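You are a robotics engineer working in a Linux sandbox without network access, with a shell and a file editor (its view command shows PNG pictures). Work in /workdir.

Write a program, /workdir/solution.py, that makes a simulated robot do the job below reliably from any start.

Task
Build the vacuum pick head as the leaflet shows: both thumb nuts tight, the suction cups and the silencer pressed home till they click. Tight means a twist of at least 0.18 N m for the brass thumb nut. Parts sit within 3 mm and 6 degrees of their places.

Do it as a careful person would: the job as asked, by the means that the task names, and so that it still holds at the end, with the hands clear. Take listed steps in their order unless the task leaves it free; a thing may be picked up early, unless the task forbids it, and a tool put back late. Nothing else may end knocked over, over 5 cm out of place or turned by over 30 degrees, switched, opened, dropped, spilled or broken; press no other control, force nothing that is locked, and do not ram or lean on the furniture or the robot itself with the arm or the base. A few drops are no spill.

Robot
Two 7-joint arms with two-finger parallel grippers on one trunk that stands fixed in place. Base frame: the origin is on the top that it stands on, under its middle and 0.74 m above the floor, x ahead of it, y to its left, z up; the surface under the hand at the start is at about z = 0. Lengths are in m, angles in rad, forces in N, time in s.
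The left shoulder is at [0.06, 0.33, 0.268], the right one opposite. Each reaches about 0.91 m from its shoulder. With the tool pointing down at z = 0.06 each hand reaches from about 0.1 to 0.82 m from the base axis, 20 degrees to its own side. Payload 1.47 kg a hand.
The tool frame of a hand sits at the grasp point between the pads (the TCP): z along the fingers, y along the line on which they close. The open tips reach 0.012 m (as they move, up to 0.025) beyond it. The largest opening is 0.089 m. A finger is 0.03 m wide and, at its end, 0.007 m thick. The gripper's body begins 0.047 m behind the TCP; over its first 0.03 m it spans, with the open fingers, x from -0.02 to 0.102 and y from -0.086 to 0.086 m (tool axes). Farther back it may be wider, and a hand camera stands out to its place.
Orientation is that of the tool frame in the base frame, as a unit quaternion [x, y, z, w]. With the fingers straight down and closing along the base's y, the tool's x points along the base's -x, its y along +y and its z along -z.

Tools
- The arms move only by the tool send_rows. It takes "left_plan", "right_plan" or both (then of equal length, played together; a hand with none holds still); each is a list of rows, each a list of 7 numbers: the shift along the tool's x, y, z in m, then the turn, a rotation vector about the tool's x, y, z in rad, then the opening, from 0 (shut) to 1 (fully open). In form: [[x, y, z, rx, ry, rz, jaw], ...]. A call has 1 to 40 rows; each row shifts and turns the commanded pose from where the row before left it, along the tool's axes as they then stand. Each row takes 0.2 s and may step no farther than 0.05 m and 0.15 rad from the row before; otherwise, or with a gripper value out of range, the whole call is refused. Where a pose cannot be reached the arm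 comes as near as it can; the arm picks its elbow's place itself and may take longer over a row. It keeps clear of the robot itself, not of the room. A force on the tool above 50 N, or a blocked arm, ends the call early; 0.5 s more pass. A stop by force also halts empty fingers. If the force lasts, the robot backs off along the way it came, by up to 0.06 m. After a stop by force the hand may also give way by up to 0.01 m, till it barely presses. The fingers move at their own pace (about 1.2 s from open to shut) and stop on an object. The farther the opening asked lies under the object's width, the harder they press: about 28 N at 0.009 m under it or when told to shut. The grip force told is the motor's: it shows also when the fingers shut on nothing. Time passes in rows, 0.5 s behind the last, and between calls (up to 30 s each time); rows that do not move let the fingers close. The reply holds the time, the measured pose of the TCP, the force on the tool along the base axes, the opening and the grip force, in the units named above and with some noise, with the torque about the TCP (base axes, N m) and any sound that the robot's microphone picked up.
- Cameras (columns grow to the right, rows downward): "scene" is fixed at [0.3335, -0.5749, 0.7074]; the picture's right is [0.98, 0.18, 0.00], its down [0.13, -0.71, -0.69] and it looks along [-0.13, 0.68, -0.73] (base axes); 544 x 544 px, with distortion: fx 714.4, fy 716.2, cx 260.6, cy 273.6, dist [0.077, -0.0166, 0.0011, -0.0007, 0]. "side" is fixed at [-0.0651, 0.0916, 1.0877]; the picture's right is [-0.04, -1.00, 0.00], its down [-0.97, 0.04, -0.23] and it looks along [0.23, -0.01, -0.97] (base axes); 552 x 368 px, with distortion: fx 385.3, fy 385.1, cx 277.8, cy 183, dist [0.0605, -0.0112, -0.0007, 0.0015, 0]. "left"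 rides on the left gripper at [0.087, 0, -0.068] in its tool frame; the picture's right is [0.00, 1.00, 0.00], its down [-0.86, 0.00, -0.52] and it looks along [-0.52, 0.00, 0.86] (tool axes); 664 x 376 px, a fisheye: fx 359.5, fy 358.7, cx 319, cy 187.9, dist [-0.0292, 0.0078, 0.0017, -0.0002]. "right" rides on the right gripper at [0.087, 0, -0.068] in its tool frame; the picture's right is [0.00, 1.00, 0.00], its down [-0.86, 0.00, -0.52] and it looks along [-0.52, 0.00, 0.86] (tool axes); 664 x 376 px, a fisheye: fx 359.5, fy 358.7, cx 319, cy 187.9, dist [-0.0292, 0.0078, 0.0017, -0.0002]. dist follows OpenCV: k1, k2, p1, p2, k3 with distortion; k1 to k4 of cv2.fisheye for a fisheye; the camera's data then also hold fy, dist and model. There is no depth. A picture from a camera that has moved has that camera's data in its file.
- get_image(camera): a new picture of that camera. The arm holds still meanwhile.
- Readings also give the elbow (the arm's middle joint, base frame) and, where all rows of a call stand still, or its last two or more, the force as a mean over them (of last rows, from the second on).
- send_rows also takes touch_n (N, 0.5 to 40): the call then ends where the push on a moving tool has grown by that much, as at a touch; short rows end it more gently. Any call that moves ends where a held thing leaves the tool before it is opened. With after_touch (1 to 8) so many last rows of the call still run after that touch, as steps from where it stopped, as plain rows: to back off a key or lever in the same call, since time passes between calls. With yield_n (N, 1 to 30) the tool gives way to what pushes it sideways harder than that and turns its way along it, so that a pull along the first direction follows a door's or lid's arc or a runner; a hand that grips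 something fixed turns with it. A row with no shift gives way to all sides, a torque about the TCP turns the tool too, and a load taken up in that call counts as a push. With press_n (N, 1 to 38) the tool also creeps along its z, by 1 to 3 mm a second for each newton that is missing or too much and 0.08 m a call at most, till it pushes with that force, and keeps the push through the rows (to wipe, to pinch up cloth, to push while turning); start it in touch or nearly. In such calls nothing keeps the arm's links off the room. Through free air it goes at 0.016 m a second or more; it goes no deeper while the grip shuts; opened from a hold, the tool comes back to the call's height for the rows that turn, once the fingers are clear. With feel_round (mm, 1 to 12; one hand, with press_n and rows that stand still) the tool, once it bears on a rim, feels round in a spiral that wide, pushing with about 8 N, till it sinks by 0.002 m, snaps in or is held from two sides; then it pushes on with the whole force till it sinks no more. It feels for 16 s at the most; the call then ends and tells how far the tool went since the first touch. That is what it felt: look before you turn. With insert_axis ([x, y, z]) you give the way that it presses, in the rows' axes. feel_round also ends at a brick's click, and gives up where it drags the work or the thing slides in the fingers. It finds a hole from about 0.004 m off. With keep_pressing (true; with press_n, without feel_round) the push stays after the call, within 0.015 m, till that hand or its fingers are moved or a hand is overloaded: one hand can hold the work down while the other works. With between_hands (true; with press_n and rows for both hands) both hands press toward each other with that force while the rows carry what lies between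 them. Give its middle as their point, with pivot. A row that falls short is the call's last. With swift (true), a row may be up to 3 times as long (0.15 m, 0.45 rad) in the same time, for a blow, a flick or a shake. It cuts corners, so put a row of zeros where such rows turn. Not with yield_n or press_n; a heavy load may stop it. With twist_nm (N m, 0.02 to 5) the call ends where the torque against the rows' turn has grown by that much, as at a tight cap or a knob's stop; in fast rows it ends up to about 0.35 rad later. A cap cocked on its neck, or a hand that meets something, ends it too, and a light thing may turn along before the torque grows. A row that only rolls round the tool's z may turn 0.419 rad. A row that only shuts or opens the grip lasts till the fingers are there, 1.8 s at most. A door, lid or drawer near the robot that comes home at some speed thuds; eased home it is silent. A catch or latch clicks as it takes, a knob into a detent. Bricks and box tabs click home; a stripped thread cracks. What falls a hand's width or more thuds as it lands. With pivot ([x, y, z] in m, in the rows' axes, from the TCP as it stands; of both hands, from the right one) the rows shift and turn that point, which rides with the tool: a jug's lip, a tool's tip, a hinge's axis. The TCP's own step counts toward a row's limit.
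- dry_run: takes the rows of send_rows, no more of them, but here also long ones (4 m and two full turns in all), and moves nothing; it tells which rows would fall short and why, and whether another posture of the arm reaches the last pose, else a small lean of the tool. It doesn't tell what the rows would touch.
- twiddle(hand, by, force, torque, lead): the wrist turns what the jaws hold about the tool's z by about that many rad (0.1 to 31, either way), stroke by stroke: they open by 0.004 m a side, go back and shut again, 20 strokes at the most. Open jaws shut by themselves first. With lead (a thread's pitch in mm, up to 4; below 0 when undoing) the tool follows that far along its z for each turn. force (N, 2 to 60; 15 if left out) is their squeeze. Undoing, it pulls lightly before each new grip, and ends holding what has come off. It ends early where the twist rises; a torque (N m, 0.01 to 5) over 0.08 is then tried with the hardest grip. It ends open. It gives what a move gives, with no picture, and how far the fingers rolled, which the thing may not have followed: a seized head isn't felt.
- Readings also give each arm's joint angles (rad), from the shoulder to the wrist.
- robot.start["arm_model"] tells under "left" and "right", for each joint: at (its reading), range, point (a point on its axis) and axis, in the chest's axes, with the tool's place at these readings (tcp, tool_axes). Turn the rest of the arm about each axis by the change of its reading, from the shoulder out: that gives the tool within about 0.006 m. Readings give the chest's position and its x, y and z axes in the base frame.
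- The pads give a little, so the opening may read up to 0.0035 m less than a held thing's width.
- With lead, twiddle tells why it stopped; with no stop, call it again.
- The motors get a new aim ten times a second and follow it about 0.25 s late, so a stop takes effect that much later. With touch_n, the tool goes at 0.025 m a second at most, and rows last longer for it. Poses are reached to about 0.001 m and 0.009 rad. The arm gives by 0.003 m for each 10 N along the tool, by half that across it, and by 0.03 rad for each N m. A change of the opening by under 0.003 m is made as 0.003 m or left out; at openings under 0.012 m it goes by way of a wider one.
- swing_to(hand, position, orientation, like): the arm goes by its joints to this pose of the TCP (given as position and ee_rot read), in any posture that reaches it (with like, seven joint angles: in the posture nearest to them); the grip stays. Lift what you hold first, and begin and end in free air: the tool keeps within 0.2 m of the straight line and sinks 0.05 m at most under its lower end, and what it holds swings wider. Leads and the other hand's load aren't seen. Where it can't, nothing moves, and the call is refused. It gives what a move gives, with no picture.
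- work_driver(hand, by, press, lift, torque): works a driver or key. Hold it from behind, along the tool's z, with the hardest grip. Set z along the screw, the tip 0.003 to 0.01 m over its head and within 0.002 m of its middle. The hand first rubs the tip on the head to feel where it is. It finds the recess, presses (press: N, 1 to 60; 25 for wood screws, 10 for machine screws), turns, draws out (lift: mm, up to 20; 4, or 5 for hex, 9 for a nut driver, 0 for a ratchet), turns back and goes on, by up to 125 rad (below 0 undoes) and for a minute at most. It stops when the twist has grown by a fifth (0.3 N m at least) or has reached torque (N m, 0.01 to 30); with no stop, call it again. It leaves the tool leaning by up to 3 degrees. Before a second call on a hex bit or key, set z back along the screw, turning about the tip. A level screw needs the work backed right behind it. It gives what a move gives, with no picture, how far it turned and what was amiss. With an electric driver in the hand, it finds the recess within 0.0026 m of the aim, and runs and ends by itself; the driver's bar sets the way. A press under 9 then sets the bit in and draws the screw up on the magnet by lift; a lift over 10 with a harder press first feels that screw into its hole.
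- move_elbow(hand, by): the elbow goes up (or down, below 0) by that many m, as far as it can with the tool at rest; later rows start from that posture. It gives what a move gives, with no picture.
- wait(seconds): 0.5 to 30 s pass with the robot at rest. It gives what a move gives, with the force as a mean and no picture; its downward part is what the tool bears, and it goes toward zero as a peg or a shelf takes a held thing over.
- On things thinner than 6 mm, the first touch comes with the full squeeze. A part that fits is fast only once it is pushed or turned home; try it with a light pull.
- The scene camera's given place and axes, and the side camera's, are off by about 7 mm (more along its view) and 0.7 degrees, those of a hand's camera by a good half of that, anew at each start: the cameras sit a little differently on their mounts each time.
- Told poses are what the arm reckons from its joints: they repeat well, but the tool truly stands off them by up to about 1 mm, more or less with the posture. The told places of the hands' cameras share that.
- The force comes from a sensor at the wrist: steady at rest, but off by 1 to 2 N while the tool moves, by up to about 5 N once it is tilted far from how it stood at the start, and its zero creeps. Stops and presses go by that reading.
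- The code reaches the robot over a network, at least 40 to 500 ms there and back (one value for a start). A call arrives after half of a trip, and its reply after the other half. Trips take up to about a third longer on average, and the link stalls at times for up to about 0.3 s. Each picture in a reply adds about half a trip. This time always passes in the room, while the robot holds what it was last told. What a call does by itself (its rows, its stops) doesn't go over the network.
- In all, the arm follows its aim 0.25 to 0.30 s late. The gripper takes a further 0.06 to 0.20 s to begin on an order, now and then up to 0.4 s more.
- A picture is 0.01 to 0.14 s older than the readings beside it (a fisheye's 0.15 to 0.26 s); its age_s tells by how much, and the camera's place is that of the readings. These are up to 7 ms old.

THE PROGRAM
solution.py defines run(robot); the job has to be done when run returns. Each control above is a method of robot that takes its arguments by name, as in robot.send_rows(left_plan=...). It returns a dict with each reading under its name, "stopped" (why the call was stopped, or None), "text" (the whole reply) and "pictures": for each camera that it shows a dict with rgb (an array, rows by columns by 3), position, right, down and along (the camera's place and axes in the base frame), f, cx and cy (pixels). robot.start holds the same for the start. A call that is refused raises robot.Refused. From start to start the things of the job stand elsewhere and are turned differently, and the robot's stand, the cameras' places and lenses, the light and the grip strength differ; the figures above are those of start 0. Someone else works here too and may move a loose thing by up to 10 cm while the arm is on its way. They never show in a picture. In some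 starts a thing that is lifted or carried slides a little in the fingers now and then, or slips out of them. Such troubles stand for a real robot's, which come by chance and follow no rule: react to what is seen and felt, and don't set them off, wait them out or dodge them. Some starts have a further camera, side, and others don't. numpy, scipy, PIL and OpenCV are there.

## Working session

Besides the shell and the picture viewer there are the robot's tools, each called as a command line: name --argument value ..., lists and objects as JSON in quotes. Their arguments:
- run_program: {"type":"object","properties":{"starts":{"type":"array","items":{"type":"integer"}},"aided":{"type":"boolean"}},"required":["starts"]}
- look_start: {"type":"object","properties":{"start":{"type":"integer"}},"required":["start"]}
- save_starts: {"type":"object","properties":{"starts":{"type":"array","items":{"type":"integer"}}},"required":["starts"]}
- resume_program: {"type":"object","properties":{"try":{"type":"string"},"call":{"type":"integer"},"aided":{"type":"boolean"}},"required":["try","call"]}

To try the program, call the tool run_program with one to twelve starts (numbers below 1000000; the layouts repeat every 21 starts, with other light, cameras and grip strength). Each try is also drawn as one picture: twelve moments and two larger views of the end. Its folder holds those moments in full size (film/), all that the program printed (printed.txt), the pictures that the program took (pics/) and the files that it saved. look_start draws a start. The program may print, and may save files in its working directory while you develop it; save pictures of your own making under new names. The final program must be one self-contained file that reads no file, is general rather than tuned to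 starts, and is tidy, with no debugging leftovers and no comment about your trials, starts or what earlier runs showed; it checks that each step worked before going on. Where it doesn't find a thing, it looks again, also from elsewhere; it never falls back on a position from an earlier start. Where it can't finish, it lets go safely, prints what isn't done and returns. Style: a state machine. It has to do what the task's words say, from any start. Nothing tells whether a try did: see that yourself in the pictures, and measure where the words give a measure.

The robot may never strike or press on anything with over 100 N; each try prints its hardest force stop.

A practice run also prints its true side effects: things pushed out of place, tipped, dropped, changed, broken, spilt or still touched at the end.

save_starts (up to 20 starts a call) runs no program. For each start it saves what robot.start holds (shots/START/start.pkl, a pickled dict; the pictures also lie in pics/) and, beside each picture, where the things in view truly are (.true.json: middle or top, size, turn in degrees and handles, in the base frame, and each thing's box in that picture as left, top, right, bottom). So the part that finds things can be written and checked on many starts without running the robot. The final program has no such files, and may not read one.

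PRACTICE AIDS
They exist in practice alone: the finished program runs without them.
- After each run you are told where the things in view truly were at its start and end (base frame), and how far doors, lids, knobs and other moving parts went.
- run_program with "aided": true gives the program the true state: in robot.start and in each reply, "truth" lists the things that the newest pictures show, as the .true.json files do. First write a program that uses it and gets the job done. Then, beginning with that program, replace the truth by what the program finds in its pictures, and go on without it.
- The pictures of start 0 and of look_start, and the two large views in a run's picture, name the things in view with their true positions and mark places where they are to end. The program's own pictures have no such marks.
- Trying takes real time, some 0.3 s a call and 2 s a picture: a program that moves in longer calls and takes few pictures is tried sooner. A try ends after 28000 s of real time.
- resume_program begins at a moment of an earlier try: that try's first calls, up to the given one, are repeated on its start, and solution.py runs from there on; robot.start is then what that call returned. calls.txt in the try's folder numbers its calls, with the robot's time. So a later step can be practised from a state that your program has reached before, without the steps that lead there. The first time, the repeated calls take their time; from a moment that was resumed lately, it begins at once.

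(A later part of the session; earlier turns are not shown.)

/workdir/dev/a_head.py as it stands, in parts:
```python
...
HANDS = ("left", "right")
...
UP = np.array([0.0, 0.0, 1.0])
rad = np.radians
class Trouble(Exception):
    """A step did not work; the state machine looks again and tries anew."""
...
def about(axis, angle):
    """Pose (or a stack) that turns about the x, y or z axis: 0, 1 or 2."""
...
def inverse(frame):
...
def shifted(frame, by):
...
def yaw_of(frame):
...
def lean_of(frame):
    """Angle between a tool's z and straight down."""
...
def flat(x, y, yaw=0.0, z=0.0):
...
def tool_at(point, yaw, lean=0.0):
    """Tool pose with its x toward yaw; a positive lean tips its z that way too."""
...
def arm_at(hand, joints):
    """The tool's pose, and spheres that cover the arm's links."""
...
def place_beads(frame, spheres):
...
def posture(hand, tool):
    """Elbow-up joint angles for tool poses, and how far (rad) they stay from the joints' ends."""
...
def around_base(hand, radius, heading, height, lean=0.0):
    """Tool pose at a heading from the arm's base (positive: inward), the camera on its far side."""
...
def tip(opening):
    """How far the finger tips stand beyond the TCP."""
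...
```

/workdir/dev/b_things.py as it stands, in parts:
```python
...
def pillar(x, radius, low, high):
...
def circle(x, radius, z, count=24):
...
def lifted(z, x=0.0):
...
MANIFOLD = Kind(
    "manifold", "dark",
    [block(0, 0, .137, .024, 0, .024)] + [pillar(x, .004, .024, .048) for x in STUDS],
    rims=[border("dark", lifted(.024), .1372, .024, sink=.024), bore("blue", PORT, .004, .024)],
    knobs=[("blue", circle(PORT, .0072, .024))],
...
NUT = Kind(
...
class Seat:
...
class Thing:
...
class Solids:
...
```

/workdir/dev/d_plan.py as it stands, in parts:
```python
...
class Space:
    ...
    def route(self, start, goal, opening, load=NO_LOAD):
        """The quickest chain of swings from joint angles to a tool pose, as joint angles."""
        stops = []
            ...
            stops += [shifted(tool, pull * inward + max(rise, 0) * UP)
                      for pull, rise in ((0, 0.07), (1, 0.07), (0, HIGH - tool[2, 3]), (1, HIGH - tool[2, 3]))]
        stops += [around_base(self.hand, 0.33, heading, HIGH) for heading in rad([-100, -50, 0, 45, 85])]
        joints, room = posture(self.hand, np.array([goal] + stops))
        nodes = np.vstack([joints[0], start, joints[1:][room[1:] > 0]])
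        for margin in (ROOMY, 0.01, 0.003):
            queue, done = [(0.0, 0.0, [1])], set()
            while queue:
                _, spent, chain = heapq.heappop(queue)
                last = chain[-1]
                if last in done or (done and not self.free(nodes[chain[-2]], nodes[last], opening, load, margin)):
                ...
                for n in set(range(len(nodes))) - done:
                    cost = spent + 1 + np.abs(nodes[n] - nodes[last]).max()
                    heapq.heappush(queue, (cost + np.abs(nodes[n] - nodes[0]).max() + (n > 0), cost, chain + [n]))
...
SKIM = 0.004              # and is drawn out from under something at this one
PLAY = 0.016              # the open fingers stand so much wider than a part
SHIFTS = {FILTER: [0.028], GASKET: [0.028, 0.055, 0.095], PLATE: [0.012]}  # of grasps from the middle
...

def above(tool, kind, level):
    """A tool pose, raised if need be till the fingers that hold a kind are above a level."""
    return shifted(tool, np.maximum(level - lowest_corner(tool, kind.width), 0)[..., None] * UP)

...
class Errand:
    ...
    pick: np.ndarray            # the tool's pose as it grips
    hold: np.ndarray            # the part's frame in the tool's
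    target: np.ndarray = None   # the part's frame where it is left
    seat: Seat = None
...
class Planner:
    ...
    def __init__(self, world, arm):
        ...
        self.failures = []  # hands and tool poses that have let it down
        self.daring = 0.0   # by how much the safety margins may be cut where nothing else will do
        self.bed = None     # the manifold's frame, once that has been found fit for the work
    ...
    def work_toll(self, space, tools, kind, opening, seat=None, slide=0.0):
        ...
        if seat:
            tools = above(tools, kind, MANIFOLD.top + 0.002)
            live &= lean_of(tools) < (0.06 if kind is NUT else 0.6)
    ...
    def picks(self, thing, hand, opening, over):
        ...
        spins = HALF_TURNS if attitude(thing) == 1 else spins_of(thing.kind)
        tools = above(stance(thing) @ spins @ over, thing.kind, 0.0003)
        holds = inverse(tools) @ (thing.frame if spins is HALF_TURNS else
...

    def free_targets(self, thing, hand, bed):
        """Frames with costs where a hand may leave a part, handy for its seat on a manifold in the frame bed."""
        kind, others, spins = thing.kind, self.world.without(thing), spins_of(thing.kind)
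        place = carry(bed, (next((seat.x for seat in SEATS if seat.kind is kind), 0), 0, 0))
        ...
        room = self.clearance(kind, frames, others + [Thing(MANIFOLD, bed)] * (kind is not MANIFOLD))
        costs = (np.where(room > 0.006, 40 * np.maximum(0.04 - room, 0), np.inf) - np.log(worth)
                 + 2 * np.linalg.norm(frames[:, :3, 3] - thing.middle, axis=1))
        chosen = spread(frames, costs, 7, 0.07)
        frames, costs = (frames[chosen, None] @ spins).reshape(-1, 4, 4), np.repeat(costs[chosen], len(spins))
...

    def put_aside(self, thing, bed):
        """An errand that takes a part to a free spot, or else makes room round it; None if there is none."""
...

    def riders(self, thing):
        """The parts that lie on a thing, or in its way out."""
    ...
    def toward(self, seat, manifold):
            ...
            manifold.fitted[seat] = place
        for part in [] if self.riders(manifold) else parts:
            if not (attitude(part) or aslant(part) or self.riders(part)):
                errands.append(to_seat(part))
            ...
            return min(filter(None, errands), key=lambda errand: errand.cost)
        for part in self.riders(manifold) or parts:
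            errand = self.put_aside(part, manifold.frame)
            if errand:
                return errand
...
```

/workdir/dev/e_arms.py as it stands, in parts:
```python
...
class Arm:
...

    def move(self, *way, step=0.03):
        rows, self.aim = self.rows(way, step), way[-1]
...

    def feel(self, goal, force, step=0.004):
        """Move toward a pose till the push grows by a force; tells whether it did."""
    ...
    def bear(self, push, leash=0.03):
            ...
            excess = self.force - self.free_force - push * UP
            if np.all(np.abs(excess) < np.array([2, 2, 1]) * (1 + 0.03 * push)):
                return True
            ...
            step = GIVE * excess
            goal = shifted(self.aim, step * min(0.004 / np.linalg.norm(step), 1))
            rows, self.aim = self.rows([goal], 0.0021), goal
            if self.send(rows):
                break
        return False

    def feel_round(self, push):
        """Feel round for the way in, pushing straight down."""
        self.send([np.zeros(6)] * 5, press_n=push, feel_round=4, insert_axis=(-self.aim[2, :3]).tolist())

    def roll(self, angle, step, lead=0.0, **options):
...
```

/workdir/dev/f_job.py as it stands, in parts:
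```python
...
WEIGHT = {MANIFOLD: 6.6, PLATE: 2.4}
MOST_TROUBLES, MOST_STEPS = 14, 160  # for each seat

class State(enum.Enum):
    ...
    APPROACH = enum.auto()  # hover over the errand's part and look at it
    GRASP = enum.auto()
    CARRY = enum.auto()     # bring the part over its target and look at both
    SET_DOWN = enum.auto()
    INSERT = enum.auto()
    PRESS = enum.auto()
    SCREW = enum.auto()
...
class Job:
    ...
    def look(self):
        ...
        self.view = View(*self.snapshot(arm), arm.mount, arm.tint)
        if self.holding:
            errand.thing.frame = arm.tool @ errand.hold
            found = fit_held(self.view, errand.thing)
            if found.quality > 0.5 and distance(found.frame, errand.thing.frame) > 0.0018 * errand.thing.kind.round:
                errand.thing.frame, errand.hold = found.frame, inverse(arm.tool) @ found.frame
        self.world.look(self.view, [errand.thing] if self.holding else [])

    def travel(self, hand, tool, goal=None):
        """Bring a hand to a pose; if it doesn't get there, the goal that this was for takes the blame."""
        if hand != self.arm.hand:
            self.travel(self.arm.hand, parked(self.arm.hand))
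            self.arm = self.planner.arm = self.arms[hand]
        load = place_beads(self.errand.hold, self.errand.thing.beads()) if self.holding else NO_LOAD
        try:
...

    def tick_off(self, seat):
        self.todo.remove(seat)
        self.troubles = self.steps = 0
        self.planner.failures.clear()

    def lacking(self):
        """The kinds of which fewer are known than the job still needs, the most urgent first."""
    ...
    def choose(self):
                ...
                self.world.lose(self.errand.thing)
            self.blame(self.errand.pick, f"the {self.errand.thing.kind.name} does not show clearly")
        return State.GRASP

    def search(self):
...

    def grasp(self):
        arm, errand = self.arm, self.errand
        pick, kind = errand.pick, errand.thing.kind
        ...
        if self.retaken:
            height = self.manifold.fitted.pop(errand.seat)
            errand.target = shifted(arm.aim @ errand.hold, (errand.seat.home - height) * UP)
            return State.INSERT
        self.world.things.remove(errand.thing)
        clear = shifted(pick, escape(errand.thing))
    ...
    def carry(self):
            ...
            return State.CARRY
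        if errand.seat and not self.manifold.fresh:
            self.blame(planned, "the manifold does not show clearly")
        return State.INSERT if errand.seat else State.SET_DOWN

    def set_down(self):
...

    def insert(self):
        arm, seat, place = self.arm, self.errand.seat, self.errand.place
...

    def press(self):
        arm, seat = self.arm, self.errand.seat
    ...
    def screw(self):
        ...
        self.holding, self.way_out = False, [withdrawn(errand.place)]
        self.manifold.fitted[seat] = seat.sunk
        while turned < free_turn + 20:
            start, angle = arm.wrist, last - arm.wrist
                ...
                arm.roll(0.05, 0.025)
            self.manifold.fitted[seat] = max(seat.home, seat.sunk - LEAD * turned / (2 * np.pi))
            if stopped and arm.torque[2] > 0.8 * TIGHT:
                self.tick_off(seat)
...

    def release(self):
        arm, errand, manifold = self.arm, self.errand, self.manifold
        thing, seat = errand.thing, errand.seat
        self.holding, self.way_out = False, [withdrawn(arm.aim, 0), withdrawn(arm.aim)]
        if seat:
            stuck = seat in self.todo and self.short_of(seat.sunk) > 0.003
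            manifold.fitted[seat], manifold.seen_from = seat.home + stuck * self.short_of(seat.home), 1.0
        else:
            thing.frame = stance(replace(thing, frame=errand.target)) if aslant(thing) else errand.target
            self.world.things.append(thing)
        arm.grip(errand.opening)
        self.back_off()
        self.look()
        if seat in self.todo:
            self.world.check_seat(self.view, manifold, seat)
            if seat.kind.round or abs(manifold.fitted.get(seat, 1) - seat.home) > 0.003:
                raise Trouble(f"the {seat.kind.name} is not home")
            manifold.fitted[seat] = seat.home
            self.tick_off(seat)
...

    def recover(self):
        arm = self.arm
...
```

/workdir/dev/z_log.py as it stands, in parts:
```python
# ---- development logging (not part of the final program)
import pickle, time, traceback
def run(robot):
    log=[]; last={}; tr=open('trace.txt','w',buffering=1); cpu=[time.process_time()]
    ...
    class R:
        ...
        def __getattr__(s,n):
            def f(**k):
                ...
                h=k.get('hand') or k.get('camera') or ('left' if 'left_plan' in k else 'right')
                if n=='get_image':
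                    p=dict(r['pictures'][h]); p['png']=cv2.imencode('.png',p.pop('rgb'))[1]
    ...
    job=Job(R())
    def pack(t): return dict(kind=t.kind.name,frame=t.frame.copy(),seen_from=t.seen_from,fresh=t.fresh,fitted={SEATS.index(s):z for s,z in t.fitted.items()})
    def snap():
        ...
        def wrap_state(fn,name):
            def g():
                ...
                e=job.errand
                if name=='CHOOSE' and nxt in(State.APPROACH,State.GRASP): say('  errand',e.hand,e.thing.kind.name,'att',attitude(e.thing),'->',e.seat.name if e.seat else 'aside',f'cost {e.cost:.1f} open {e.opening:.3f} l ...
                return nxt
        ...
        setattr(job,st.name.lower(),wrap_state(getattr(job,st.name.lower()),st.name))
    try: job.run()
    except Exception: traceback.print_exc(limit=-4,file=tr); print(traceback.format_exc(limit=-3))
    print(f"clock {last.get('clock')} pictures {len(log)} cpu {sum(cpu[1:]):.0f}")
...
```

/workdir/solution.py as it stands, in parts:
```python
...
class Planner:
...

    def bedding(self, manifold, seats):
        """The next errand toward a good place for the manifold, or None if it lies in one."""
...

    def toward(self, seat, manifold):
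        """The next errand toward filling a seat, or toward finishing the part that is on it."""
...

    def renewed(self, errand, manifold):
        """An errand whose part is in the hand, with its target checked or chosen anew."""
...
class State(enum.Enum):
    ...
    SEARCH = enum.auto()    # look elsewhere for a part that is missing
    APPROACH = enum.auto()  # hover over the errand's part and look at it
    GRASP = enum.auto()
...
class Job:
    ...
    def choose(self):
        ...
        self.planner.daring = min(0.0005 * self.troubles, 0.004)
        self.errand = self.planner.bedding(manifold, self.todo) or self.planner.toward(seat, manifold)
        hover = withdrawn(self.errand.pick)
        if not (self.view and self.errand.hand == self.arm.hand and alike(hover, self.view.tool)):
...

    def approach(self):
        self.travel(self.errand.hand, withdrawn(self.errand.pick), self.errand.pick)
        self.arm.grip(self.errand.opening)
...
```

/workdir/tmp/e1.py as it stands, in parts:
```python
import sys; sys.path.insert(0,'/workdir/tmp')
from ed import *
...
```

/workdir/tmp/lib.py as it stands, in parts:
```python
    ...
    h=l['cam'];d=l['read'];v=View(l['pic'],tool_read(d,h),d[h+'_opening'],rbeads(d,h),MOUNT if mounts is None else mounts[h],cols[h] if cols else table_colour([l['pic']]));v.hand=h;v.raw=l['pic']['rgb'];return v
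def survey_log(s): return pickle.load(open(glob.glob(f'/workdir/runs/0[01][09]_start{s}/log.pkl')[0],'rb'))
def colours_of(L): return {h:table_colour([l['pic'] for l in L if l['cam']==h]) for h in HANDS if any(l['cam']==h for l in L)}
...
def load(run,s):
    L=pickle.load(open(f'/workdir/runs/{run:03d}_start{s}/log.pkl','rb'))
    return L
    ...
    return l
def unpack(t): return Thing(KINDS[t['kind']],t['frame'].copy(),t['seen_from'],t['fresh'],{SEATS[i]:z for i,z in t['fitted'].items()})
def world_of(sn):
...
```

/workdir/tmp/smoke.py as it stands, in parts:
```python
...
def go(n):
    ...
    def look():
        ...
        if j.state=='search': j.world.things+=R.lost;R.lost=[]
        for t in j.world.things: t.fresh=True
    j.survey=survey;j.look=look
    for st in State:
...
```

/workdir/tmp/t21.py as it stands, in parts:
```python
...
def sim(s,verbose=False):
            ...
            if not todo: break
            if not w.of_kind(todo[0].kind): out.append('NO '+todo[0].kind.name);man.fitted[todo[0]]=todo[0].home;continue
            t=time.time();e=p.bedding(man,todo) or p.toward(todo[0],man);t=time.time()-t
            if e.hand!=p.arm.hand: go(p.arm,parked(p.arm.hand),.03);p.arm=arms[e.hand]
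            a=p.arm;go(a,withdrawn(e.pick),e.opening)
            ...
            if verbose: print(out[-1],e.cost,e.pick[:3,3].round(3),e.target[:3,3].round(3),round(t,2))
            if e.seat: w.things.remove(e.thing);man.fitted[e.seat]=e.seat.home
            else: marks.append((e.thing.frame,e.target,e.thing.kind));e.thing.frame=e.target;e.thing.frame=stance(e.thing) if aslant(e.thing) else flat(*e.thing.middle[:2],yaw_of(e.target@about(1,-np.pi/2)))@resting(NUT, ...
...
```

```bash
cd /workdir && cat > tmp/e2.py <<'E'
import sys; sys.path.insert(0,'/workdir/tmp')
from ed import *
sub(D,'''    hold: np.ndarray            # the part's frame in the tool's
''','''    hold: np.ndarray            # the part's frame in the tool's; None if it is dragged under the shut fingers
''')
sub(D,'''        self.daring = 0.0 ''','''        self.tried = []     # spots on which parts have been left on the way to the present seat
        self.daring = 0.0 ''')
sub(D,'''    def free_targets(self, thing, hand, bed):
        """Frames with costs where a hand may leave a part, handy for its seat on a manifold in the frame bed."""
''','''    def free_targets(self, thing, hand, bed, shunned=None):
        """Frames with costs where a hand may leave a part, handy for its seat on a manifold in the frame bed."""
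''')
sub(D,'''        costs = (np.where(room > 0.006, 40 * np.maximum(0.04 - room, 0), np.inf) - np.log(worth)
                 + 2 * np.linalg.norm(frames[:, :3, 3] - thing.middle, axis=1))
''','''        if shunned:
            room *= self.clearance(kind, frames, [shunned]) > NEAR + 0.005
        costs = (np.where(room > 0.006, 40 * np.maximum(0.04 - room, 0), np.inf) - np.log(worth)
                 + 2 * np.linalg.norm(frames[:, :3, 3] - thing.middle, axis=1))
        costs += sum(2 * (np.linalg.norm(frames[:, :2, 3] - spot[:2], axis=1) < 0.04) for spot in self.tried)
''')
between(D,'    def put_aside(self','    def riders(self','''    def put_aside(self, thing, bed, shunned=None):
        """An errand that takes a part to a free spot, or else one that makes that easier; None if there is none."""
        riders = self.riders(thing)
        for part in riders or [thing] + self.neighbours(thing):
            shun = shunned if part is thing else thing
            errand = not self.riders(part) and self.errand(part, lambda hand: self.free_targets(part, hand, bed, shun))
            if errand:
                return errand
        return next(filter(None, map(self.dragging, riders + [thing])), None)

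    def dragging(self, thing):
        """An errand that drags a part toward free room under the shut fingers, or None."""
        others, ways = self.world.without(thing), circle(0, 0.05, 0, 16)
        level = np.tile(flat(*thing.middle[:2], yaw_of(thing.frame)), (len(ways), 1, 1))
        rooms = sum(self.clearance(thing.kind, shifted(level, share * ways), others) for share in (0.2, 0.5, 1))
        spheres = place_beads(thing.frame, thing.beads())
        near = spheres[np.linalg.norm(spheres[:, :2] - thing.middle[:2], axis=1) < 0.03]
        top = np.r_[thing.middle[:2], np.max(near[:, 2] + near[:, 3])]
        tools = np.vstack([tool_at(top, YAWS + yaw_of(thing.frame), lean) @ lifted(-tip(0)) for lean in LEANS[:5]])
        tools, errands = above(tools, replace(thing.kind, solids=[pillar(0, 0, 0, 0)]), top[2]), []
        for n, hand in itertools.product(np.argsort(-rooms)[:3], HANDS):
            stages = [tools, shifted(tools, ways[n]), withdrawn(tools, RISE, 0), withdrawn(tools)]
            costs = self.toll(self.space(hand, others), stages, 0.0) + 2 * lean_of(tools) - 40 * rooms[n]
            errands.append(Errand(hand, thing, 0.03, tools[np.argmin(costs)], None, shifted(thing.frame, ways[n]),
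                                  cost=costs.min()))
        return min((errand for errand in errands if errand.cost < np.inf), key=lambda errand: errand.cost, default=None)

    def neighbours(self, thing):
        """The parts so near to a thing that they may be in the way of the fingers, the nearest first."""
        near = [other for other in self.world.loose(thing) if apart(thing, other) < NEAR]
        return sorted(near, key=lambda other: apart(thing, other))

''')
sub(D,'''PLAY = 0.016  ''','''NEAR = 0.03               # parts nearer to each other than this may hinder the fingers
PLAY = 0.016  ''')
sub(D,'''        for part in [] if self.riders(manifold) else parts:
''','''        in_way = self.riders(manifold)
        for part in [] if in_way else parts:
''')
sub(D,'''        for part in self.riders(manifold) or parts:
            errand = self.put_aside(part, manifold.frame)
''','''        if not in_way and not self.workable(manifold.frame, [seat], self.world.without(manifold)):
            in_way, parts = self.neighbours(manifold), []
        for part in in_way or parts:
            errand = self.put_aside(part, manifold.frame, manifold)
''')
# lowest_corner/above take a width
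sub(D,'''def above(tool, kind, level):
    """A tool pose, raised if need be till the fingers that hold a kind are above a level."""
    return shifted(tool, np.maximum(level - lowest_corner(tool, kind.width), 0)[..., None] * UP)''',
'''def above(tool, width, level):
    """A tool pose, raised if need be till fingers that are shut on a width are above a level."""
    return shifted(tool, np.maximum(level - lowest_corner(tool, width), 0)[..., None] * UP)''')
sub(D,'above(tools, kind, MANIFOLD.top + 0.002)','above(tools, kind.width, MANIFOLD.top + 0.002)')
sub(D,'@ over, thing.kind, 0.0003)','@ over, thing.kind.width, 0.0003)')
sub(D,'above(tools, replace(thing.kind, solids=[pillar(0, 0, 0, 0)]), top[2])','above(tools, 0.0, top[2])')
# lower ways with a load
sub(D,'''                      for pull, rise in ((0, 0.07), (1, 0.07), (0, HIGH - tool[2, 3]), (1, HIGH - tool[2, 3]))]
        stops += [around_base(self.hand, 0.33, heading, HIGH) for heading in rad([-100, -50, 0, 45, 85])]
        joints, room = posture(self.hand, np.array([goal] + stops))
        nodes = np.vstack([joints[0], start, joints[1:][room[1:] > 0]])
''','''                      for pull, rise in ((0, 0.07), (1, 0.07), (0, HIGH - tool[2, 3]), (1, HIGH - tool[2, 3]))]
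        for heading in rad([-100, -50, 0, 45, 85]):
            stops += [around_base(self.hand, 0.33, heading, HIGH)]
            stops += [around_base(self.hand, radius, heading, 0.15) @ about(2, turn)
                      for radius, turn in ((0.33, 0), (0.22, np.pi / 2), (0.22, -np.pi / 2)) if len(load)]
        joints, room = posture(self.hand, np.array([goal] + stops))
        nodes = np.vstack([joints[0], start, joints[1:][room[1:] > 0]])
        falls = 10 * bool(len(load)) * np.maximum(arm_at(self.hand, nodes)[0][:, 2, 3] - 0.15, 0)
''')
sub(D,'cost = spent + 1 + np.abs(nodes[n] - nodes[last]).max()','cost = spent + 1 + falls[n] + np.abs(nodes[n] - nodes[last]).max()')
sub(D,'"""The quickest chain of swings from joint angles to a tool pose, as joint angles."""','"""The quickest chain of swings from joint angles to a tool pose, as joint angles; a load is kept low."""')
# ---- arm
between(E,'    def move(self, *way','    def feel(self','''    def go(self, *way, step):
        """Move through some poses; tells whether it was stopped."""
        rows, self.aim = self.rows(way, step), way[-1]
        return self.send(rows)

    def move(self, *way):
        """Move through free air."""
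        if self.go(*way, step=0.03) or distance(self.tool, self.aim) > 0.008:
            self.aim = self.tool
            raise Trouble("a move was cut short")
        self.free_force = self.force

''')
sub(E,'''            if np.all(np.abs(excess) < np.array([2, 2, 1]) * (1 + 0.03 * push)):''','''            if np.all(np.abs(excess) < np.array([3, 3, 1]) * (1 + 0.03 * push)):''')
sub(E,'''            goal = shifted(self.aim, step * min(0.004 / np.linalg.norm(step), 1))
            rows, self.aim = self.rows([goal], 0.0021), goal
            if self.send(rows):
                break
        return False
''','''            if self.go(shifted(self.aim, step * min(0.004 / np.linalg.norm(step), 1)), step=0.0021):
                break
        return False

    def lower(self, height, push):
        """Go straight down to a height, pushing with no more than a force; tells whether something bears."""
        for _ in range(12):
            way, load = self.tool[2, 3] - height, self.force[2] - self.free_force[2]
            if way < 0.0005 or load > push - 1:
                break
            if way > 0.003 and load < 1.5:
                self.feel(shifted(self.aim, -way * UP), 3, 0.002)
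            else:
                self.go(shifted(self.aim, -min(way, GIVE[2] * (push - load)) * UP), step=0.0021)
        return self.force[2] - self.free_force[2] > 2.5

    def rub(self, way):
        """Slide to and fro by a shift."""
        self.go(shifted(self.aim, way), shifted(self.aim, -way), self.aim, step=0.001)
''')
sub(E,'''        """Feel round for the way in, pushing straight down."""
        self.send([np.zeros(6)] * 5, press_n=push, feel_round=4, insert_axis=(-self.aim[2, :3]).tolist())
''','''        """Feel round for the way in, pushing straight down, and ease off again."""
        self.send([np.zeros(6)] * 5, press_n=push, feel_round=4, insert_axis=(-self.aim[2, :3]).tolist())
        self.bear(0)
        self.aim = self.tool
''')
# ---- job
sub(F,'''    GRASP = enum.auto()
''','''    DRAG = enum.auto()      # draw a part that cannot be gripped out of its tight place
    GRASP = enum.auto()
''')
sub(F,'''    INSERT = enum.auto()
''','''    LAY_IN = enum.auto()    # a flat part
    INSERT = enum.auto()    # a round part
''')
between(F,'        if self.holding:\n            errand.thing.frame = arm.tool @ errand.hold','    def travel(self','''        if self.holding:
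            errand.thing.frame = arm.tool @ errand.hold
            found = fit_held(self.view, errand.thing)
            errand.thing.fresh = found.quality > 0.5
            if errand.thing.fresh and distance(found.frame, errand.thing.frame) > 0.0018 * errand.thing.kind.round:
                errand.thing.frame, errand.hold = found.frame, inverse(arm.tool) @ found.frame
        seat = next(iter(self.todo), None)
        self.world.look(self.view, [errand.thing] if self.holding else [], seat)
        fitted = self.manifold.fitted if self.manifold else {}
        if seat in fitted and not seat.kind.round and seat.is_home(fitted[seat]):
            self.tick_off(seat)

''')
sub(F,'''        self.todo.remove(seat)
        self.troubles = self.steps = 0
        self.planner.failures.clear()
''','''        self.todo.remove(seat)
        self.manifold.fitted[seat] = seat.place
        self.troubles = self.steps = 0
        self.planner.failures, self.planner.tried = [], []
''')
sub(F,'''does not show clearly")
        return State.GRASP
''','''does not show clearly")
        return State.DRAG if self.errand.hold is None else State.GRASP
''')
sub(F,'''    def grasp(self):
''','''    def drag(self):
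        arm, errand = self.arm, self.errand
        way = errand.target[:3, 3] - errand.thing.frame[:3, 3]
        lowest = errand.pick[2, 3] - lowest_corner(errand.pick, 0.0) + 0.001
        self.planner.failures.append((arm.hand, errand.pick))
        arm.grip(0)
        self.descend([withdrawn(errand.pick), withdrawn(errand.pick, 0.015, 0)], errand.pick)
        for _ in range(5):
            arm.lower(lowest, 6)
            arm.feel(shifted(arm.aim, way / 5), 15)
        errand.thing.frame = errand.target
        self.way_out = [withdrawn(arm.aim, RISE, 0), withdrawn(errand.pick)]
        self.back_off()
        arm.grip(errand.opening)
        self.look()
        return State.CHOOSE

    def grasp(self):
''')
sub(F,'''            height = self.manifold.fitted.pop(errand.seat)
            errand.target = shifted(arm.aim @ errand.hold, (errand.seat.home - height) * UP)
            return State.INSERT
''','''            height = self.manifold.fitted.pop(errand.seat)[2, 3]
            errand.target = shifted(arm.aim @ errand.hold, (errand.seat.home - height) * UP)
            return State.INSERT if kind.round else State.LAY_IN
''')
sub(F,'''        if errand.seat and not self.manifold.fresh:
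            self.blame(planned, "the manifold does not show clearly")
        return State.INSERT if errand.seat else State.SET_DOWN
''','''        if not errand.seat:
            return State.SET_DOWN
        if not self.manifold.fresh:
            self.blame(planned, "the manifold does not show clearly")
        if errand.thing.kind.round:
            return State.INSERT
        if not errand.thing.fresh:
            self.tries += 2
            raise Trouble(f"the {errand.thing.kind.name} does not show in the fingers as it should")
        return State.LAY_IN
''')
between(F,'    def insert(self):','    def press(self):','''    def lay_in(self):
        arm, seat, place = self.arm, self.errand.seat, self.errand.place
        sunk = shifted(place, 0 if self.retaken else (seat.sunk - seat.home) * UP)
        sunk = above(sunk, seat.kind.width, MANIFOLD.top + 0.0005)
        self.come_to_entry(sunk)
        for turn in RUBS:
            if not arm.lower(sunk[2, 3], 7):
                break
            self.check_grip()
            arm.rub(self.manifold.frame[:3, :3] @ about(2, turn)[:3, 0] * 0.003)
        self.check_entry()
        return State.RELEASE

    def insert(self):
        arm, seat, place = self.arm, self.errand.seat, self.errand.place
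        sunk = shifted(place, (seat.sunk - seat.home) * UP)
        self.come_to_entry(sunk)
        if self.short_of(seat.sunk) > 0:
            arm.feel(shifted(sunk, -0.002 * UP), 3, 0.002)
        if self.short_of(seat.sunk) > 0.002:
            arm.bear(8)
            if self.short_of(seat.sunk) > 0.003:
                arm.feel_round(PUSH.get(seat.kind, 8))
            arm.bear(0)
        self.check_entry()
        if self.short_of(seat.sunk) > 0.003:
            return State.RELEASE
        return State.SCREW if seat.kind is NUT else State.PRESS

''')
sub(F,'''    def tick_off(self, seat):
''','''    def come_to_entry(self, goal):
        """Bring the held part just above its seat, unless it has been taken up there."""
        seat, place = self.errand.seat, self.errand.place
        if not self.retaken:
            entry = withdrawn(place, seat.entry - seat.home + 0.007 + 0.005 * (not seat.kind.round), 0)
            self.descend([withdrawn(place), withdrawn(place, RISE, 0), entry], goal)
        self.way_out = [withdrawn(place, RISE, 0), withdrawn(place)]
        self.check_grip()

    def check_entry(self):
        seat = self.errand.seat
        self.check_grip()
        if self.short_of(max(seat.entry - 0.003, seat.sunk + 0.002)) > 0:
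            self.tries += 1
            self.blame(self.errand.place, f"the {seat.kind.name} does not find its way in")

    def tick_off(self, seat):
''')
sub(F,'''MOST_TROUBLES,''','''RUBS = rad([90, 0, 45, 135, 90])  # the ways in which a flat part that hangs is rubbed, from the manifold's length
MOST_TROUBLES,''')
sub(F,'self.manifold.fitted[seat] = seat.sunk\n','self.manifold.fitted[seat] = lifted(seat.sunk, seat.x)\n')
sub(F,'''            self.manifold.fitted[seat] = max(seat.home, seat.sunk - LEAD * turned / (2 * np.pi))
''','')
between(F,'    def release(self):','    def recover(self):','''    def release(self):
        arm, errand = self.arm, self.errand
        thing, seat = errand.thing, errand.seat
        self.holding, self.way_out = False, [withdrawn(arm.aim, 0), withdrawn(arm.aim)]
        if not seat:
            thing.frame = stance(replace(thing, frame=errand.target)) if aslant(thing) else errand.target
            self.world.things.append(thing)
            self.planner.tried.append(thing.middle)
        elif seat in self.todo:
            self.manifold.fitted[seat] = lifted(max(self.short_of(0), seat.home + 0.004), seat.x)
        arm.grip(errand.opening)
        self.back_off()
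        self.look()
        if seat in self.todo:
            raise Trouble(f"the {seat.kind.name} is not home")
        return State.CHOOSE

''')
E
python tmp/e2.py && grep -n "seen_from" dev/*.py | grep -v z_log; grep -n "step=" dev/f_job.py
```

```text
dev/b_things.py:175:    seen_from: float = 1.0                       # distance of the best look at it
dev/c_sight.py:398:                thing.seen_from = np.linalg.norm(thing.middle - view.eye) / min(covered + bare + 0.15, 1.0) ** 2
dev/c_sight.py:478:        thing.frame, thing.seen_from, thing.fresh = frame, distance, True
dev/c_sight.py:512:            if far < max(0.3, thing.seen_from) or distance(found.frame, thing.frame) > 0.012 * far:
dev/c_sight.py:549:                elif far < max(1.2 * thing.seen_from, 0.3):
dev/c_sight.py:558:                if all(new.seen_from > max(1.2 * old.seen_from, 0.3) for new in rivals):
dev/d_plan.py:529:        suspects = [thing for thing in world.loose() if kind.round and thing.kind.round and thing.seen_from > 0.3]
dev/d_plan.py:530:        suspects.sort(key=lambda thing: (thing.kind.colour != kind.colour, -thing.seen_from))
```

```bash
cd /workdir && cat > tmp/e3.py <<'E'
import sys; sys.path.insert(0,'/workdir/tmp')
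from ed import *
between(D,'    def put_aside(self','    def dragging(self','''    def put_aside(self, thing, bed, shunned=None):
        """An errand that takes a part to a free spot, or else makes room round it; None if there is none."""
        for part in self.riders(thing) or [thing] + self.neighbours(thing):
            shun = shunned if part is thing else thing
            errand = not self.riders(part) and self.errand(part, lambda hand: self.free_targets(part, hand, bed, shun))
            if errand:
                return errand
        return None

    def shift_any(self, things, bed, shunned=None):
        """An errand that puts one of some things aside or, as a last resort, drags it; None if there is none."""
        lifts = (self.put_aside(thing, bed, shunned) for thing in things)
        drags = (self.dragging(part) for thing in things for part in self.riders(thing) + [thing])
        return next(filter(None, itertools.chain(lifts, drags)), None)

''')
between(D,'    def bedding(self','    def toward(self','''    def bedded(self, manifold, seats):
        """Whether the manifold lies in a good place for the work."""
        if self.bed is None or np.abs(self.bed - manifold.frame).max() > 0.03:
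            best = next(self.beds(manifold, seats), None)
            self.bed = best if np.array_equal(best, manifold.frame) else None
        return self.bed is not None

    def bedding(self, manifold, seats):
        """The next errand toward a good place for the manifold; None if there is none."""
        beds = []
        for frame in self.beds(manifold, seats):
            if np.array_equal(frame, manifold.frame):
                self.bed = frame
                return self.toward(seats[0], manifold)
            beds.append(frame)
            in_way = [thing for thing in self.world.loose(manifold) if apart(Thing(MANIFOLD, frame), thing) < 0.012]
            in_way += self.riders(manifold)
            errand = (self.put_aside(in_way[0], frame) if in_way
                      else self.errand(manifold, lambda hand: (frame[None], 0.0)))
            if errand:
                return errand
        return self.shift_any([manifold], beds[0]) if beds else None

''')
between(D,'    def bedded(self','    def bedding(self','''    def next_errand(self, manifold, seats):
        """What to do next toward filling some seats; None if nothing can be done."""
        if self.bed is None or np.abs(self.bed - manifold.frame).max() > 0.03:
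            return self.bedding(manifold, seats)
        errand = self.toward(seats[0], manifold)
        self.bed = self.bed if errand else None
        return errand

''')
sub(D,'"""The next errand toward a good place for the manifold; None if there is none."""','"""The next errand toward a good place for the manifold or, if it lies in one, toward the first seat."""')
between(D,'        for part in in_way or parts:\n','    def renewed(self','''        return self.shift_any(in_way or parts, manifold.frame, manifold)

''')
sub(F,'''        self.errand = self.planner.bedding(manifold, self.todo) or self.planner.toward(seat, manifold)
''','''        errand = self.planner.next_errand(manifold, self.todo)
        if not errand:
            return State.INSPECT
        self.errand = errand
''')
sub(F,'''    APPROACH = enum.auto() ''','''    INSPECT = enum.auto()   # look from a new side at things for which no errand is found
    APPROACH = enum.auto() ''')
sub(F,'''    def approach(self):
''','''    def inspect(self):
        seat = self.todo[0]
        things = self.world.of_kind(seat.kind) + [self.manifold] + self.planner.neighbours(self.manifold)
        vantage = self.planner.vantage(things[self.troubles % len(things)].middle, 0.14)
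        if vantage:
            self.planner.failures.append(vantage)
            self.travel(*vantage)
            self.arm.grip(WIDEST)
        raise Trouble(f"no way is found to bring a {seat.kind.name} to its seat")

    def approach(self):
''')
sub(F,'''            arm.rub(self.manifold.frame[:3, :3] @ about(2, turn)[:3, 0] * 0.003)
        self.check_entry()
''','''            arm.rub(self.manifold.frame[:3, :3] @ about(2, turn)[:3, 0] * 0.003)
        else:
            self.check_entry()
''')
sub(F,'seat.sunk + 0.002)) > 0','seat.sunk + 0.003)) > 0')
E
python tmp/e3.py && python - <<'E'
import sys; sys.path.insert(0,'/workdir/tmp')
from ed import *
Z='/workdir/dev/z_log.py'
sub(Z,"fitted={SEATS.index(s):z for s,z in t.fitted.items()}","fitted={SEATS.index(s):z.copy() for s,z in t.fitted.items()}")
sub(Z,"nxt in(State.APPROACH,State.GRASP)","nxt in(State.APPROACH,State.GRASP,State.DRAG)")
sub(Z,"e.seat.name if e.seat else 'aside'","e.seat.name if e.seat else 'aside' if e.hold is not None else 'DRAG'")
sub(Z,"    try: job.run()\n","""    if RESUME:
        sn=pickle.loads(base64.b64decode(RESUME));K={k.name:k for k in (*FLAT_KINDS,*PARTS)}
        def unpack(t): return Thing(K[t['kind']],t['frame'].copy(),t['seen_from'],t['fresh'],{SEATS[i]:lifted(z,SEATS[i].x) if np.ndim(z)==0 else z for i,z in t['fitted'].items()})
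        def survey():
            w=job.world=World.__new__(World);w.things=[unpack(t) for t in sn['things']];w.missing=[unpack(t) for t in sn['missing']];w.edges=sn['edges'];w.lost_at={}
            job.todo=SEATS[len(SEATS)-sn['todo']:len(SEATS)-sn['todo']+sn['n']];job.arm=job.arms[sn['hand']];job.planner=Planner(w,job.arm)
            for h,a in job.arms.items(): a.mount,a.tint=sn['mounts'][h],sn['tints'][h]
            job.arm.send([np.zeros(6)]);job.arm.swing(job.arm.joints,job.arm.tool);job.look();exec(sn['code'],globals(),dict(job=job,say=say));return State.CHOOSE
        job.survey=survey
    try: job.run()
""")
sub(Z,"import pickle, time, traceback\n","import pickle, time, traceback, base64\nRESUME=''\n")
sub('/workdir/tmp/lib.py',"{SEATS[i]:z for i,z in t['fitted'].items()}","{SEATS[i]:lifted(z,SEATS[i].x) if np.ndim(z)==0 else z for i,z in t['fitted'].items()}")
sub('/workdir/tmp/t21.py',"e=p.bedding(man,todo) or p.toward(todo[0],man);t=time.time()-t\n","e=p.next_errand(man,todo);t=time.time()-t\n            if not e: raise Trouble('no errand')\n            if e.hold is None: out.append('DRAG '+e.thing.kind.name);e.thing.frame=e.target;continue\n")
sub('/workdir/tmp/t21.py',"man.fitted[todo[0]]=todo[0].home","man.fitted[todo[0]]=todo[0].place")
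sub('/workdir/tmp/t21.py',"man.fitted[e.seat]=e.seat.home","man.fitted[e.seat]=e.seat.place;p.tried=[]")
sub('/workdir/tmp/smoke.py',"        for t in j.world.things: t.fresh=True\n","        for t in j.world.things+[j.errand.thing]: t.fresh=R.r.random()>R.p/4\n        if j.todo and not j.todo[0].kind.round and j.manifold and j.todo[0] in j.manifold.fitted and R.r.random()>R.p: j.tick_off(j.todo[0])\n")
E
cat > tmp/res.py <<'E'
# res.py run start picture [n seats] [code file]: build solution.py that resumes after this picture; prints the call number
import pickle,sys,base64,subprocess,re
run,s,i=int(sys.argv[1]),sys.argv[2],int(sys.argv[3]);d=f'/workdir/runs/{run:03d}_start{s}'
l=pickle.load(open(d+'/log.pkl','rb'))[i];sn=dict(l['after'],hand=l['cam'],n=int(sys.argv[4]) if len(sys.argv)>4 else 99,code=open(sys.argv[5]).read() if len(sys.argv)>5 else '')
subprocess.run('/workdir/build.sh',shell=True,cwd='/workdir')
t=open('/workdir/solution.py').read().replace("RESUME=''","RESUME='"+base64.b64encode(pickle.dumps(sn)).decode()+"'");open('/workdir/solution.py','w').write(t)
c=[x for x in open(d+'/calls.txt') if 'get_image' in x];print(c[i].strip()[:100],l['read']['clock'])
E
head -5 runs/016_start9/calls.txt | cut -c1-150; export OMP_NUM_THREADS=1; P=0.3 python tmp/smoke.py 6 | tail -5; cd tmp; python t48.py | head -20
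```

```text
1 1.3 s send_rows
2 2.8 s send_rows
3 5.6 s swing_to
4 8.4 s swing_to
5 12.2 s swing_to
CHOOSE: the suction cup does not show clearly
CARRY: the manifold does not show clearly
INSERT: the suction cup does not find its way in
The pick head is built.
6 calls 348
['leaflet[-168, 148, 2]', 'suction [137, 670, 12]', 'suction [172, 637, 28]', 'suction [247, 659, 12]', 'peg boar[190, 576, 8]', 'suction [319, 614, 12]', 'silencer[24, 505, 19]', 'suction [3, 230, 13]', 'plate re[157, -113, 7]*', 'manifold[261, 159, 11]*', 'thumb nu[301, 40, 8]*a2']
left [(np.int64(168), np.float64(0.1)), (np.int64(85), np.float64(4.7)), (np.int64(168), np.float64(14.0))]
left 0.0 0.044 0 0.1 [ inf  inf 14.3]
left 0.5 0.044 15 0.5 [ inf  inf 14.9]
left 0.5 0.044 -15 0.2 [ inf  5.8 14.5]
left 0.6 0.035 0 0.1 [ inf  inf 14.3]
left 1.0 0.044 30 0.5 [inf inf 15.]
left 1.0 0.044 -30 0.3 [ inf  5.8 14.6]
left 1.1 0.035 15 0.5 [ inf  inf 14.9]
left 1.1 0.035 -15 0.2 [ inf  5.8 14.5]
left 1.6 0.044 45 0.6 [ inf  inf 15.2]
left 1.6 0.035 30 0.5 [inf inf 15.]
left 1.6 0.035 -30 0.3 [ inf  5.7 14.6]
left 2.1 0.044 60 0.6 [ inf  inf 15.3]
left 2.2 0.035 45 0.6 [ inf  inf 15.2]
left 2.7 0.035 60 0.6 [ inf  inf 15.3]
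right [(np.int64(168), np.float64(0.1)), (np.int64(79), np.float64(4.7)), (np.int64(168), np.float64(14.0))]
right 0.0 0.044 0 1.5 [inf inf 17.]
right 0.5 0.044 15 1.5 [inf inf 17.]
right 0.5 0.044 -15 1.5 [ inf  9.5 17. ]
```

```bash
cd /workdir && python tmp/res.py 16 19 32 1
```

```text
2293 solution.py
244 427.5 s get_image 427.2
```

resume_program --try "016_start19" --call 244 --aided true

```text
start 19: the program ran to its end; ended at 982 s after 319 calls; force stops 0; side effects: none; picture: runs/017_start19/film.png
truly, at the start (base frame, m): sintered filter middle [0.087, 0.634, 0.007], turned -84.0 degrees; hard gasket middle [0.201, -0.105, 0.016], turned 100.0 degrees; cup plate middle [0.327, -0.041, 0.01], turned -83.0 degrees; brass thumb nut middle [-0.008, 0.186, 0.008], turned -156.0 degrees; brass thumb nut middle [0.261, 0.318, 0.008], turned -152.0 degrees; suction cup middle [0.317, 0.614, 0.012], turned 86.0 degrees; suction cup middle [0.247, 0.659, 0.012], turned 94.0 degrees; suction cup middle [0.003, 0.231, 0.012], turned -161.0 degrees; suction cup middle [0.173, 0.637, 0.028], turned 31.0 degrees; suction cup middle [0.137, 0.67, 0.012], turned -82.0 degrees; plug-in silencer middle [0.025, 0.516, 0.02], turned 133.0 degrees; peg board middle [0.186, 0.576, 0.011], turned 87.0 degrees
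truly, at the end (base frame, m): sintered filter middle [0.248, 0.139, 0.021], turned -119.0 degrees; hard gasket middle [0.248, 0.139, 0.026], turned 60.0 degrees; cup plate middle [0.247, 0.138, 0.038], turned -120.0 degrees; brass thumb nut middle [0.284, -0.118, 0.014], turned -74.0 degrees; brass thumb nut middle [0.2, 0.054, 0.044], turned 174.0 degrees; suction cup middle [0.317, 0.614, 0.012], turned 86.0 degrees; suction cup middle [0.247, 0.659, 0.012], turned 94.0 degrees; suction cup middle [0.003, 0.231, 0.012], turned -161.0 degrees; suction cup middle [0.173, 0.637, 0.028], turned 31.0 degrees; suction cup middle [0.137, 0.67, 0.012], turned -82.0 degrees; plug-in silencer middle [0.025, 0.516, 0.02], turned 133.0 degrees
Not done: thumb nut 2 tight
clock 981.6 pictures 78 cpu 93
```

```bash
cd /workdir && python tmp/tr.py 17 19 0 2000 e | head -12 | cut -c1-170;  python tmp/tr.py 17 19 0 510 s | cut -c1-140
```

```text
430.9 errand left thumb nut att 2 -> aside cost 6.4 open .044 lean -15 [0.3016 .0351 .0299] [0.3039 .0467 .0177] cpu 6.4
460.1 errand left thumb nut att 1 -> aside cost 1.9 open .044 lean 60 [0.2932 .0241 .0259] [0.3000 .0000 .0000] cpu 2.7
504.7 errand left thumb nut att 1 -> aside cost 1.3 open .044 lean 60 [0.2930 .0249 .0259] [0.3200 .0800 .0000] cpu 1.7
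540.2 errand left thumb nut att 1 -> aside cost 1.4 open .044 lean 60 [0.2934 .0244 .0259] [0.3200 .0800 .0000] cpu 1.9
638.7 errand right thumb nut att 0 -> thumb nut 2 tight cost 1.5 open .044 lean 0 [0.3029 .0452 .0319] [0.2963 0.2225 .0362] cpu 0.5
649.7 errand left thumb nut att 1 -> aside cost 3.4 open .044 lean 60 [0.2927 .0253 .0259] [0.3200 .0800 .0000] cpu 2.3
675.1 errand left thumb nut att 1 -> aside cost 1.7 open .044 lean 60 [0.3092 .0594 .0259] [0.3000 .0000 .0000] cpu 2.8
688.2 errand left thumb nut att 1 -> aside cost 1.3 open .044 lean 60 [0.3094 .0582 .0259] [0.3000 .0000 .0000] cpu 1.8
714.6 errand left thumb nut att 2 -> aside cost 6.3 open .044 lean -15 [0.2965 -.0029 .0299] [0.2867 -.0361 .0177] cpu 5.5
744.6 errand left thumb nut att 1 -> aside cost 2.0 open .044 lean 60 [0.2644 -.0481 .0259] [0.2800 -.0800 .0000] cpu 3.2
764.4 errand left thumb nut att 1 -> aside cost 2.1 open .044 lean 60 [0.2623 -.0438 .0259] [0.2800 -.0800 .0000] cpu 3.4
779.4 errand left thumb nut att 1 -> aside cost 5.2 open .044 lean 0 [0.2824 -.0356 .0249] [0.3221 .0877 .0140] cpu 7.4
428.6 rows l 1 [0.2991 .0404 0.1117] [0.1,-0.5,-0.7] .0 .0436 
430.9 picture 0
430.9 errand left thumb nut att 2 -> aside cost 6.4 open .044 lean -15 [0.3016 .0351 .0299] [0.3039 .0467 .0177] cpu 6.4
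440.4 rows l 6 [0.3031 .0301 .0497] [0.2,-0.6,-0.3] .0 .0436 
442.2 rows l 5 {touch_n: 4} [0.3019 .0352 .0301] [0.2,-0.6,-0.2] .0 .0436 
443.8 rows l 1 [0.3017 .0355 .0300] [0.1,-0.5,0.1] .0 .0284 
445.4 rows l 4 [0.3036 .0259 0.1136] [0.3,-0.8,-1.2] .0 .0284 
450.6 picture 1
452.9 rows l 3 [0.3102 .0575 .0452] [-0.3,-0.9,-1.5] -.03 .0284 
455.4 rows l 8 {touch_n: 3} [0.3103 .0577 .0263] [-0.2,-0.8,-0.3] -.03 .0284  TOUCH8 
457.2 rows l 1 [0.3103 .0577 .0263] [-0.3,-1.1,-0.9] -.03 .0443 
458.8 rows l 4 [0.3272 .0883 .0913] [-0.4,-1.1,-1.0] -.02 .0443 
460.1 picture 2
460.1 errand left thumb nut att 1 -> aside cost 1.9 open .044 lean 60 [0.2932 .0241 .0259] [0.3000 .0000 .0000] cpu 2.7
472.9 picture 3
480.4 rows l 1 [.0607 0.5154 0.1227] [0.2,-0.8,-0.8] -.05 .0886 
481.7 picture 4
485.4 picture 5
490.4 picture 6
493.6 picture 7
497.1 picture 8
501.2 picture 9
504.7 picture 10
504.7 errand left thumb nut att 1 -> aside cost 1.3 open .044 lean 60 [0.2930 .0249 .0259] [0.3200 .0800 .0000] cpu 1.7
```

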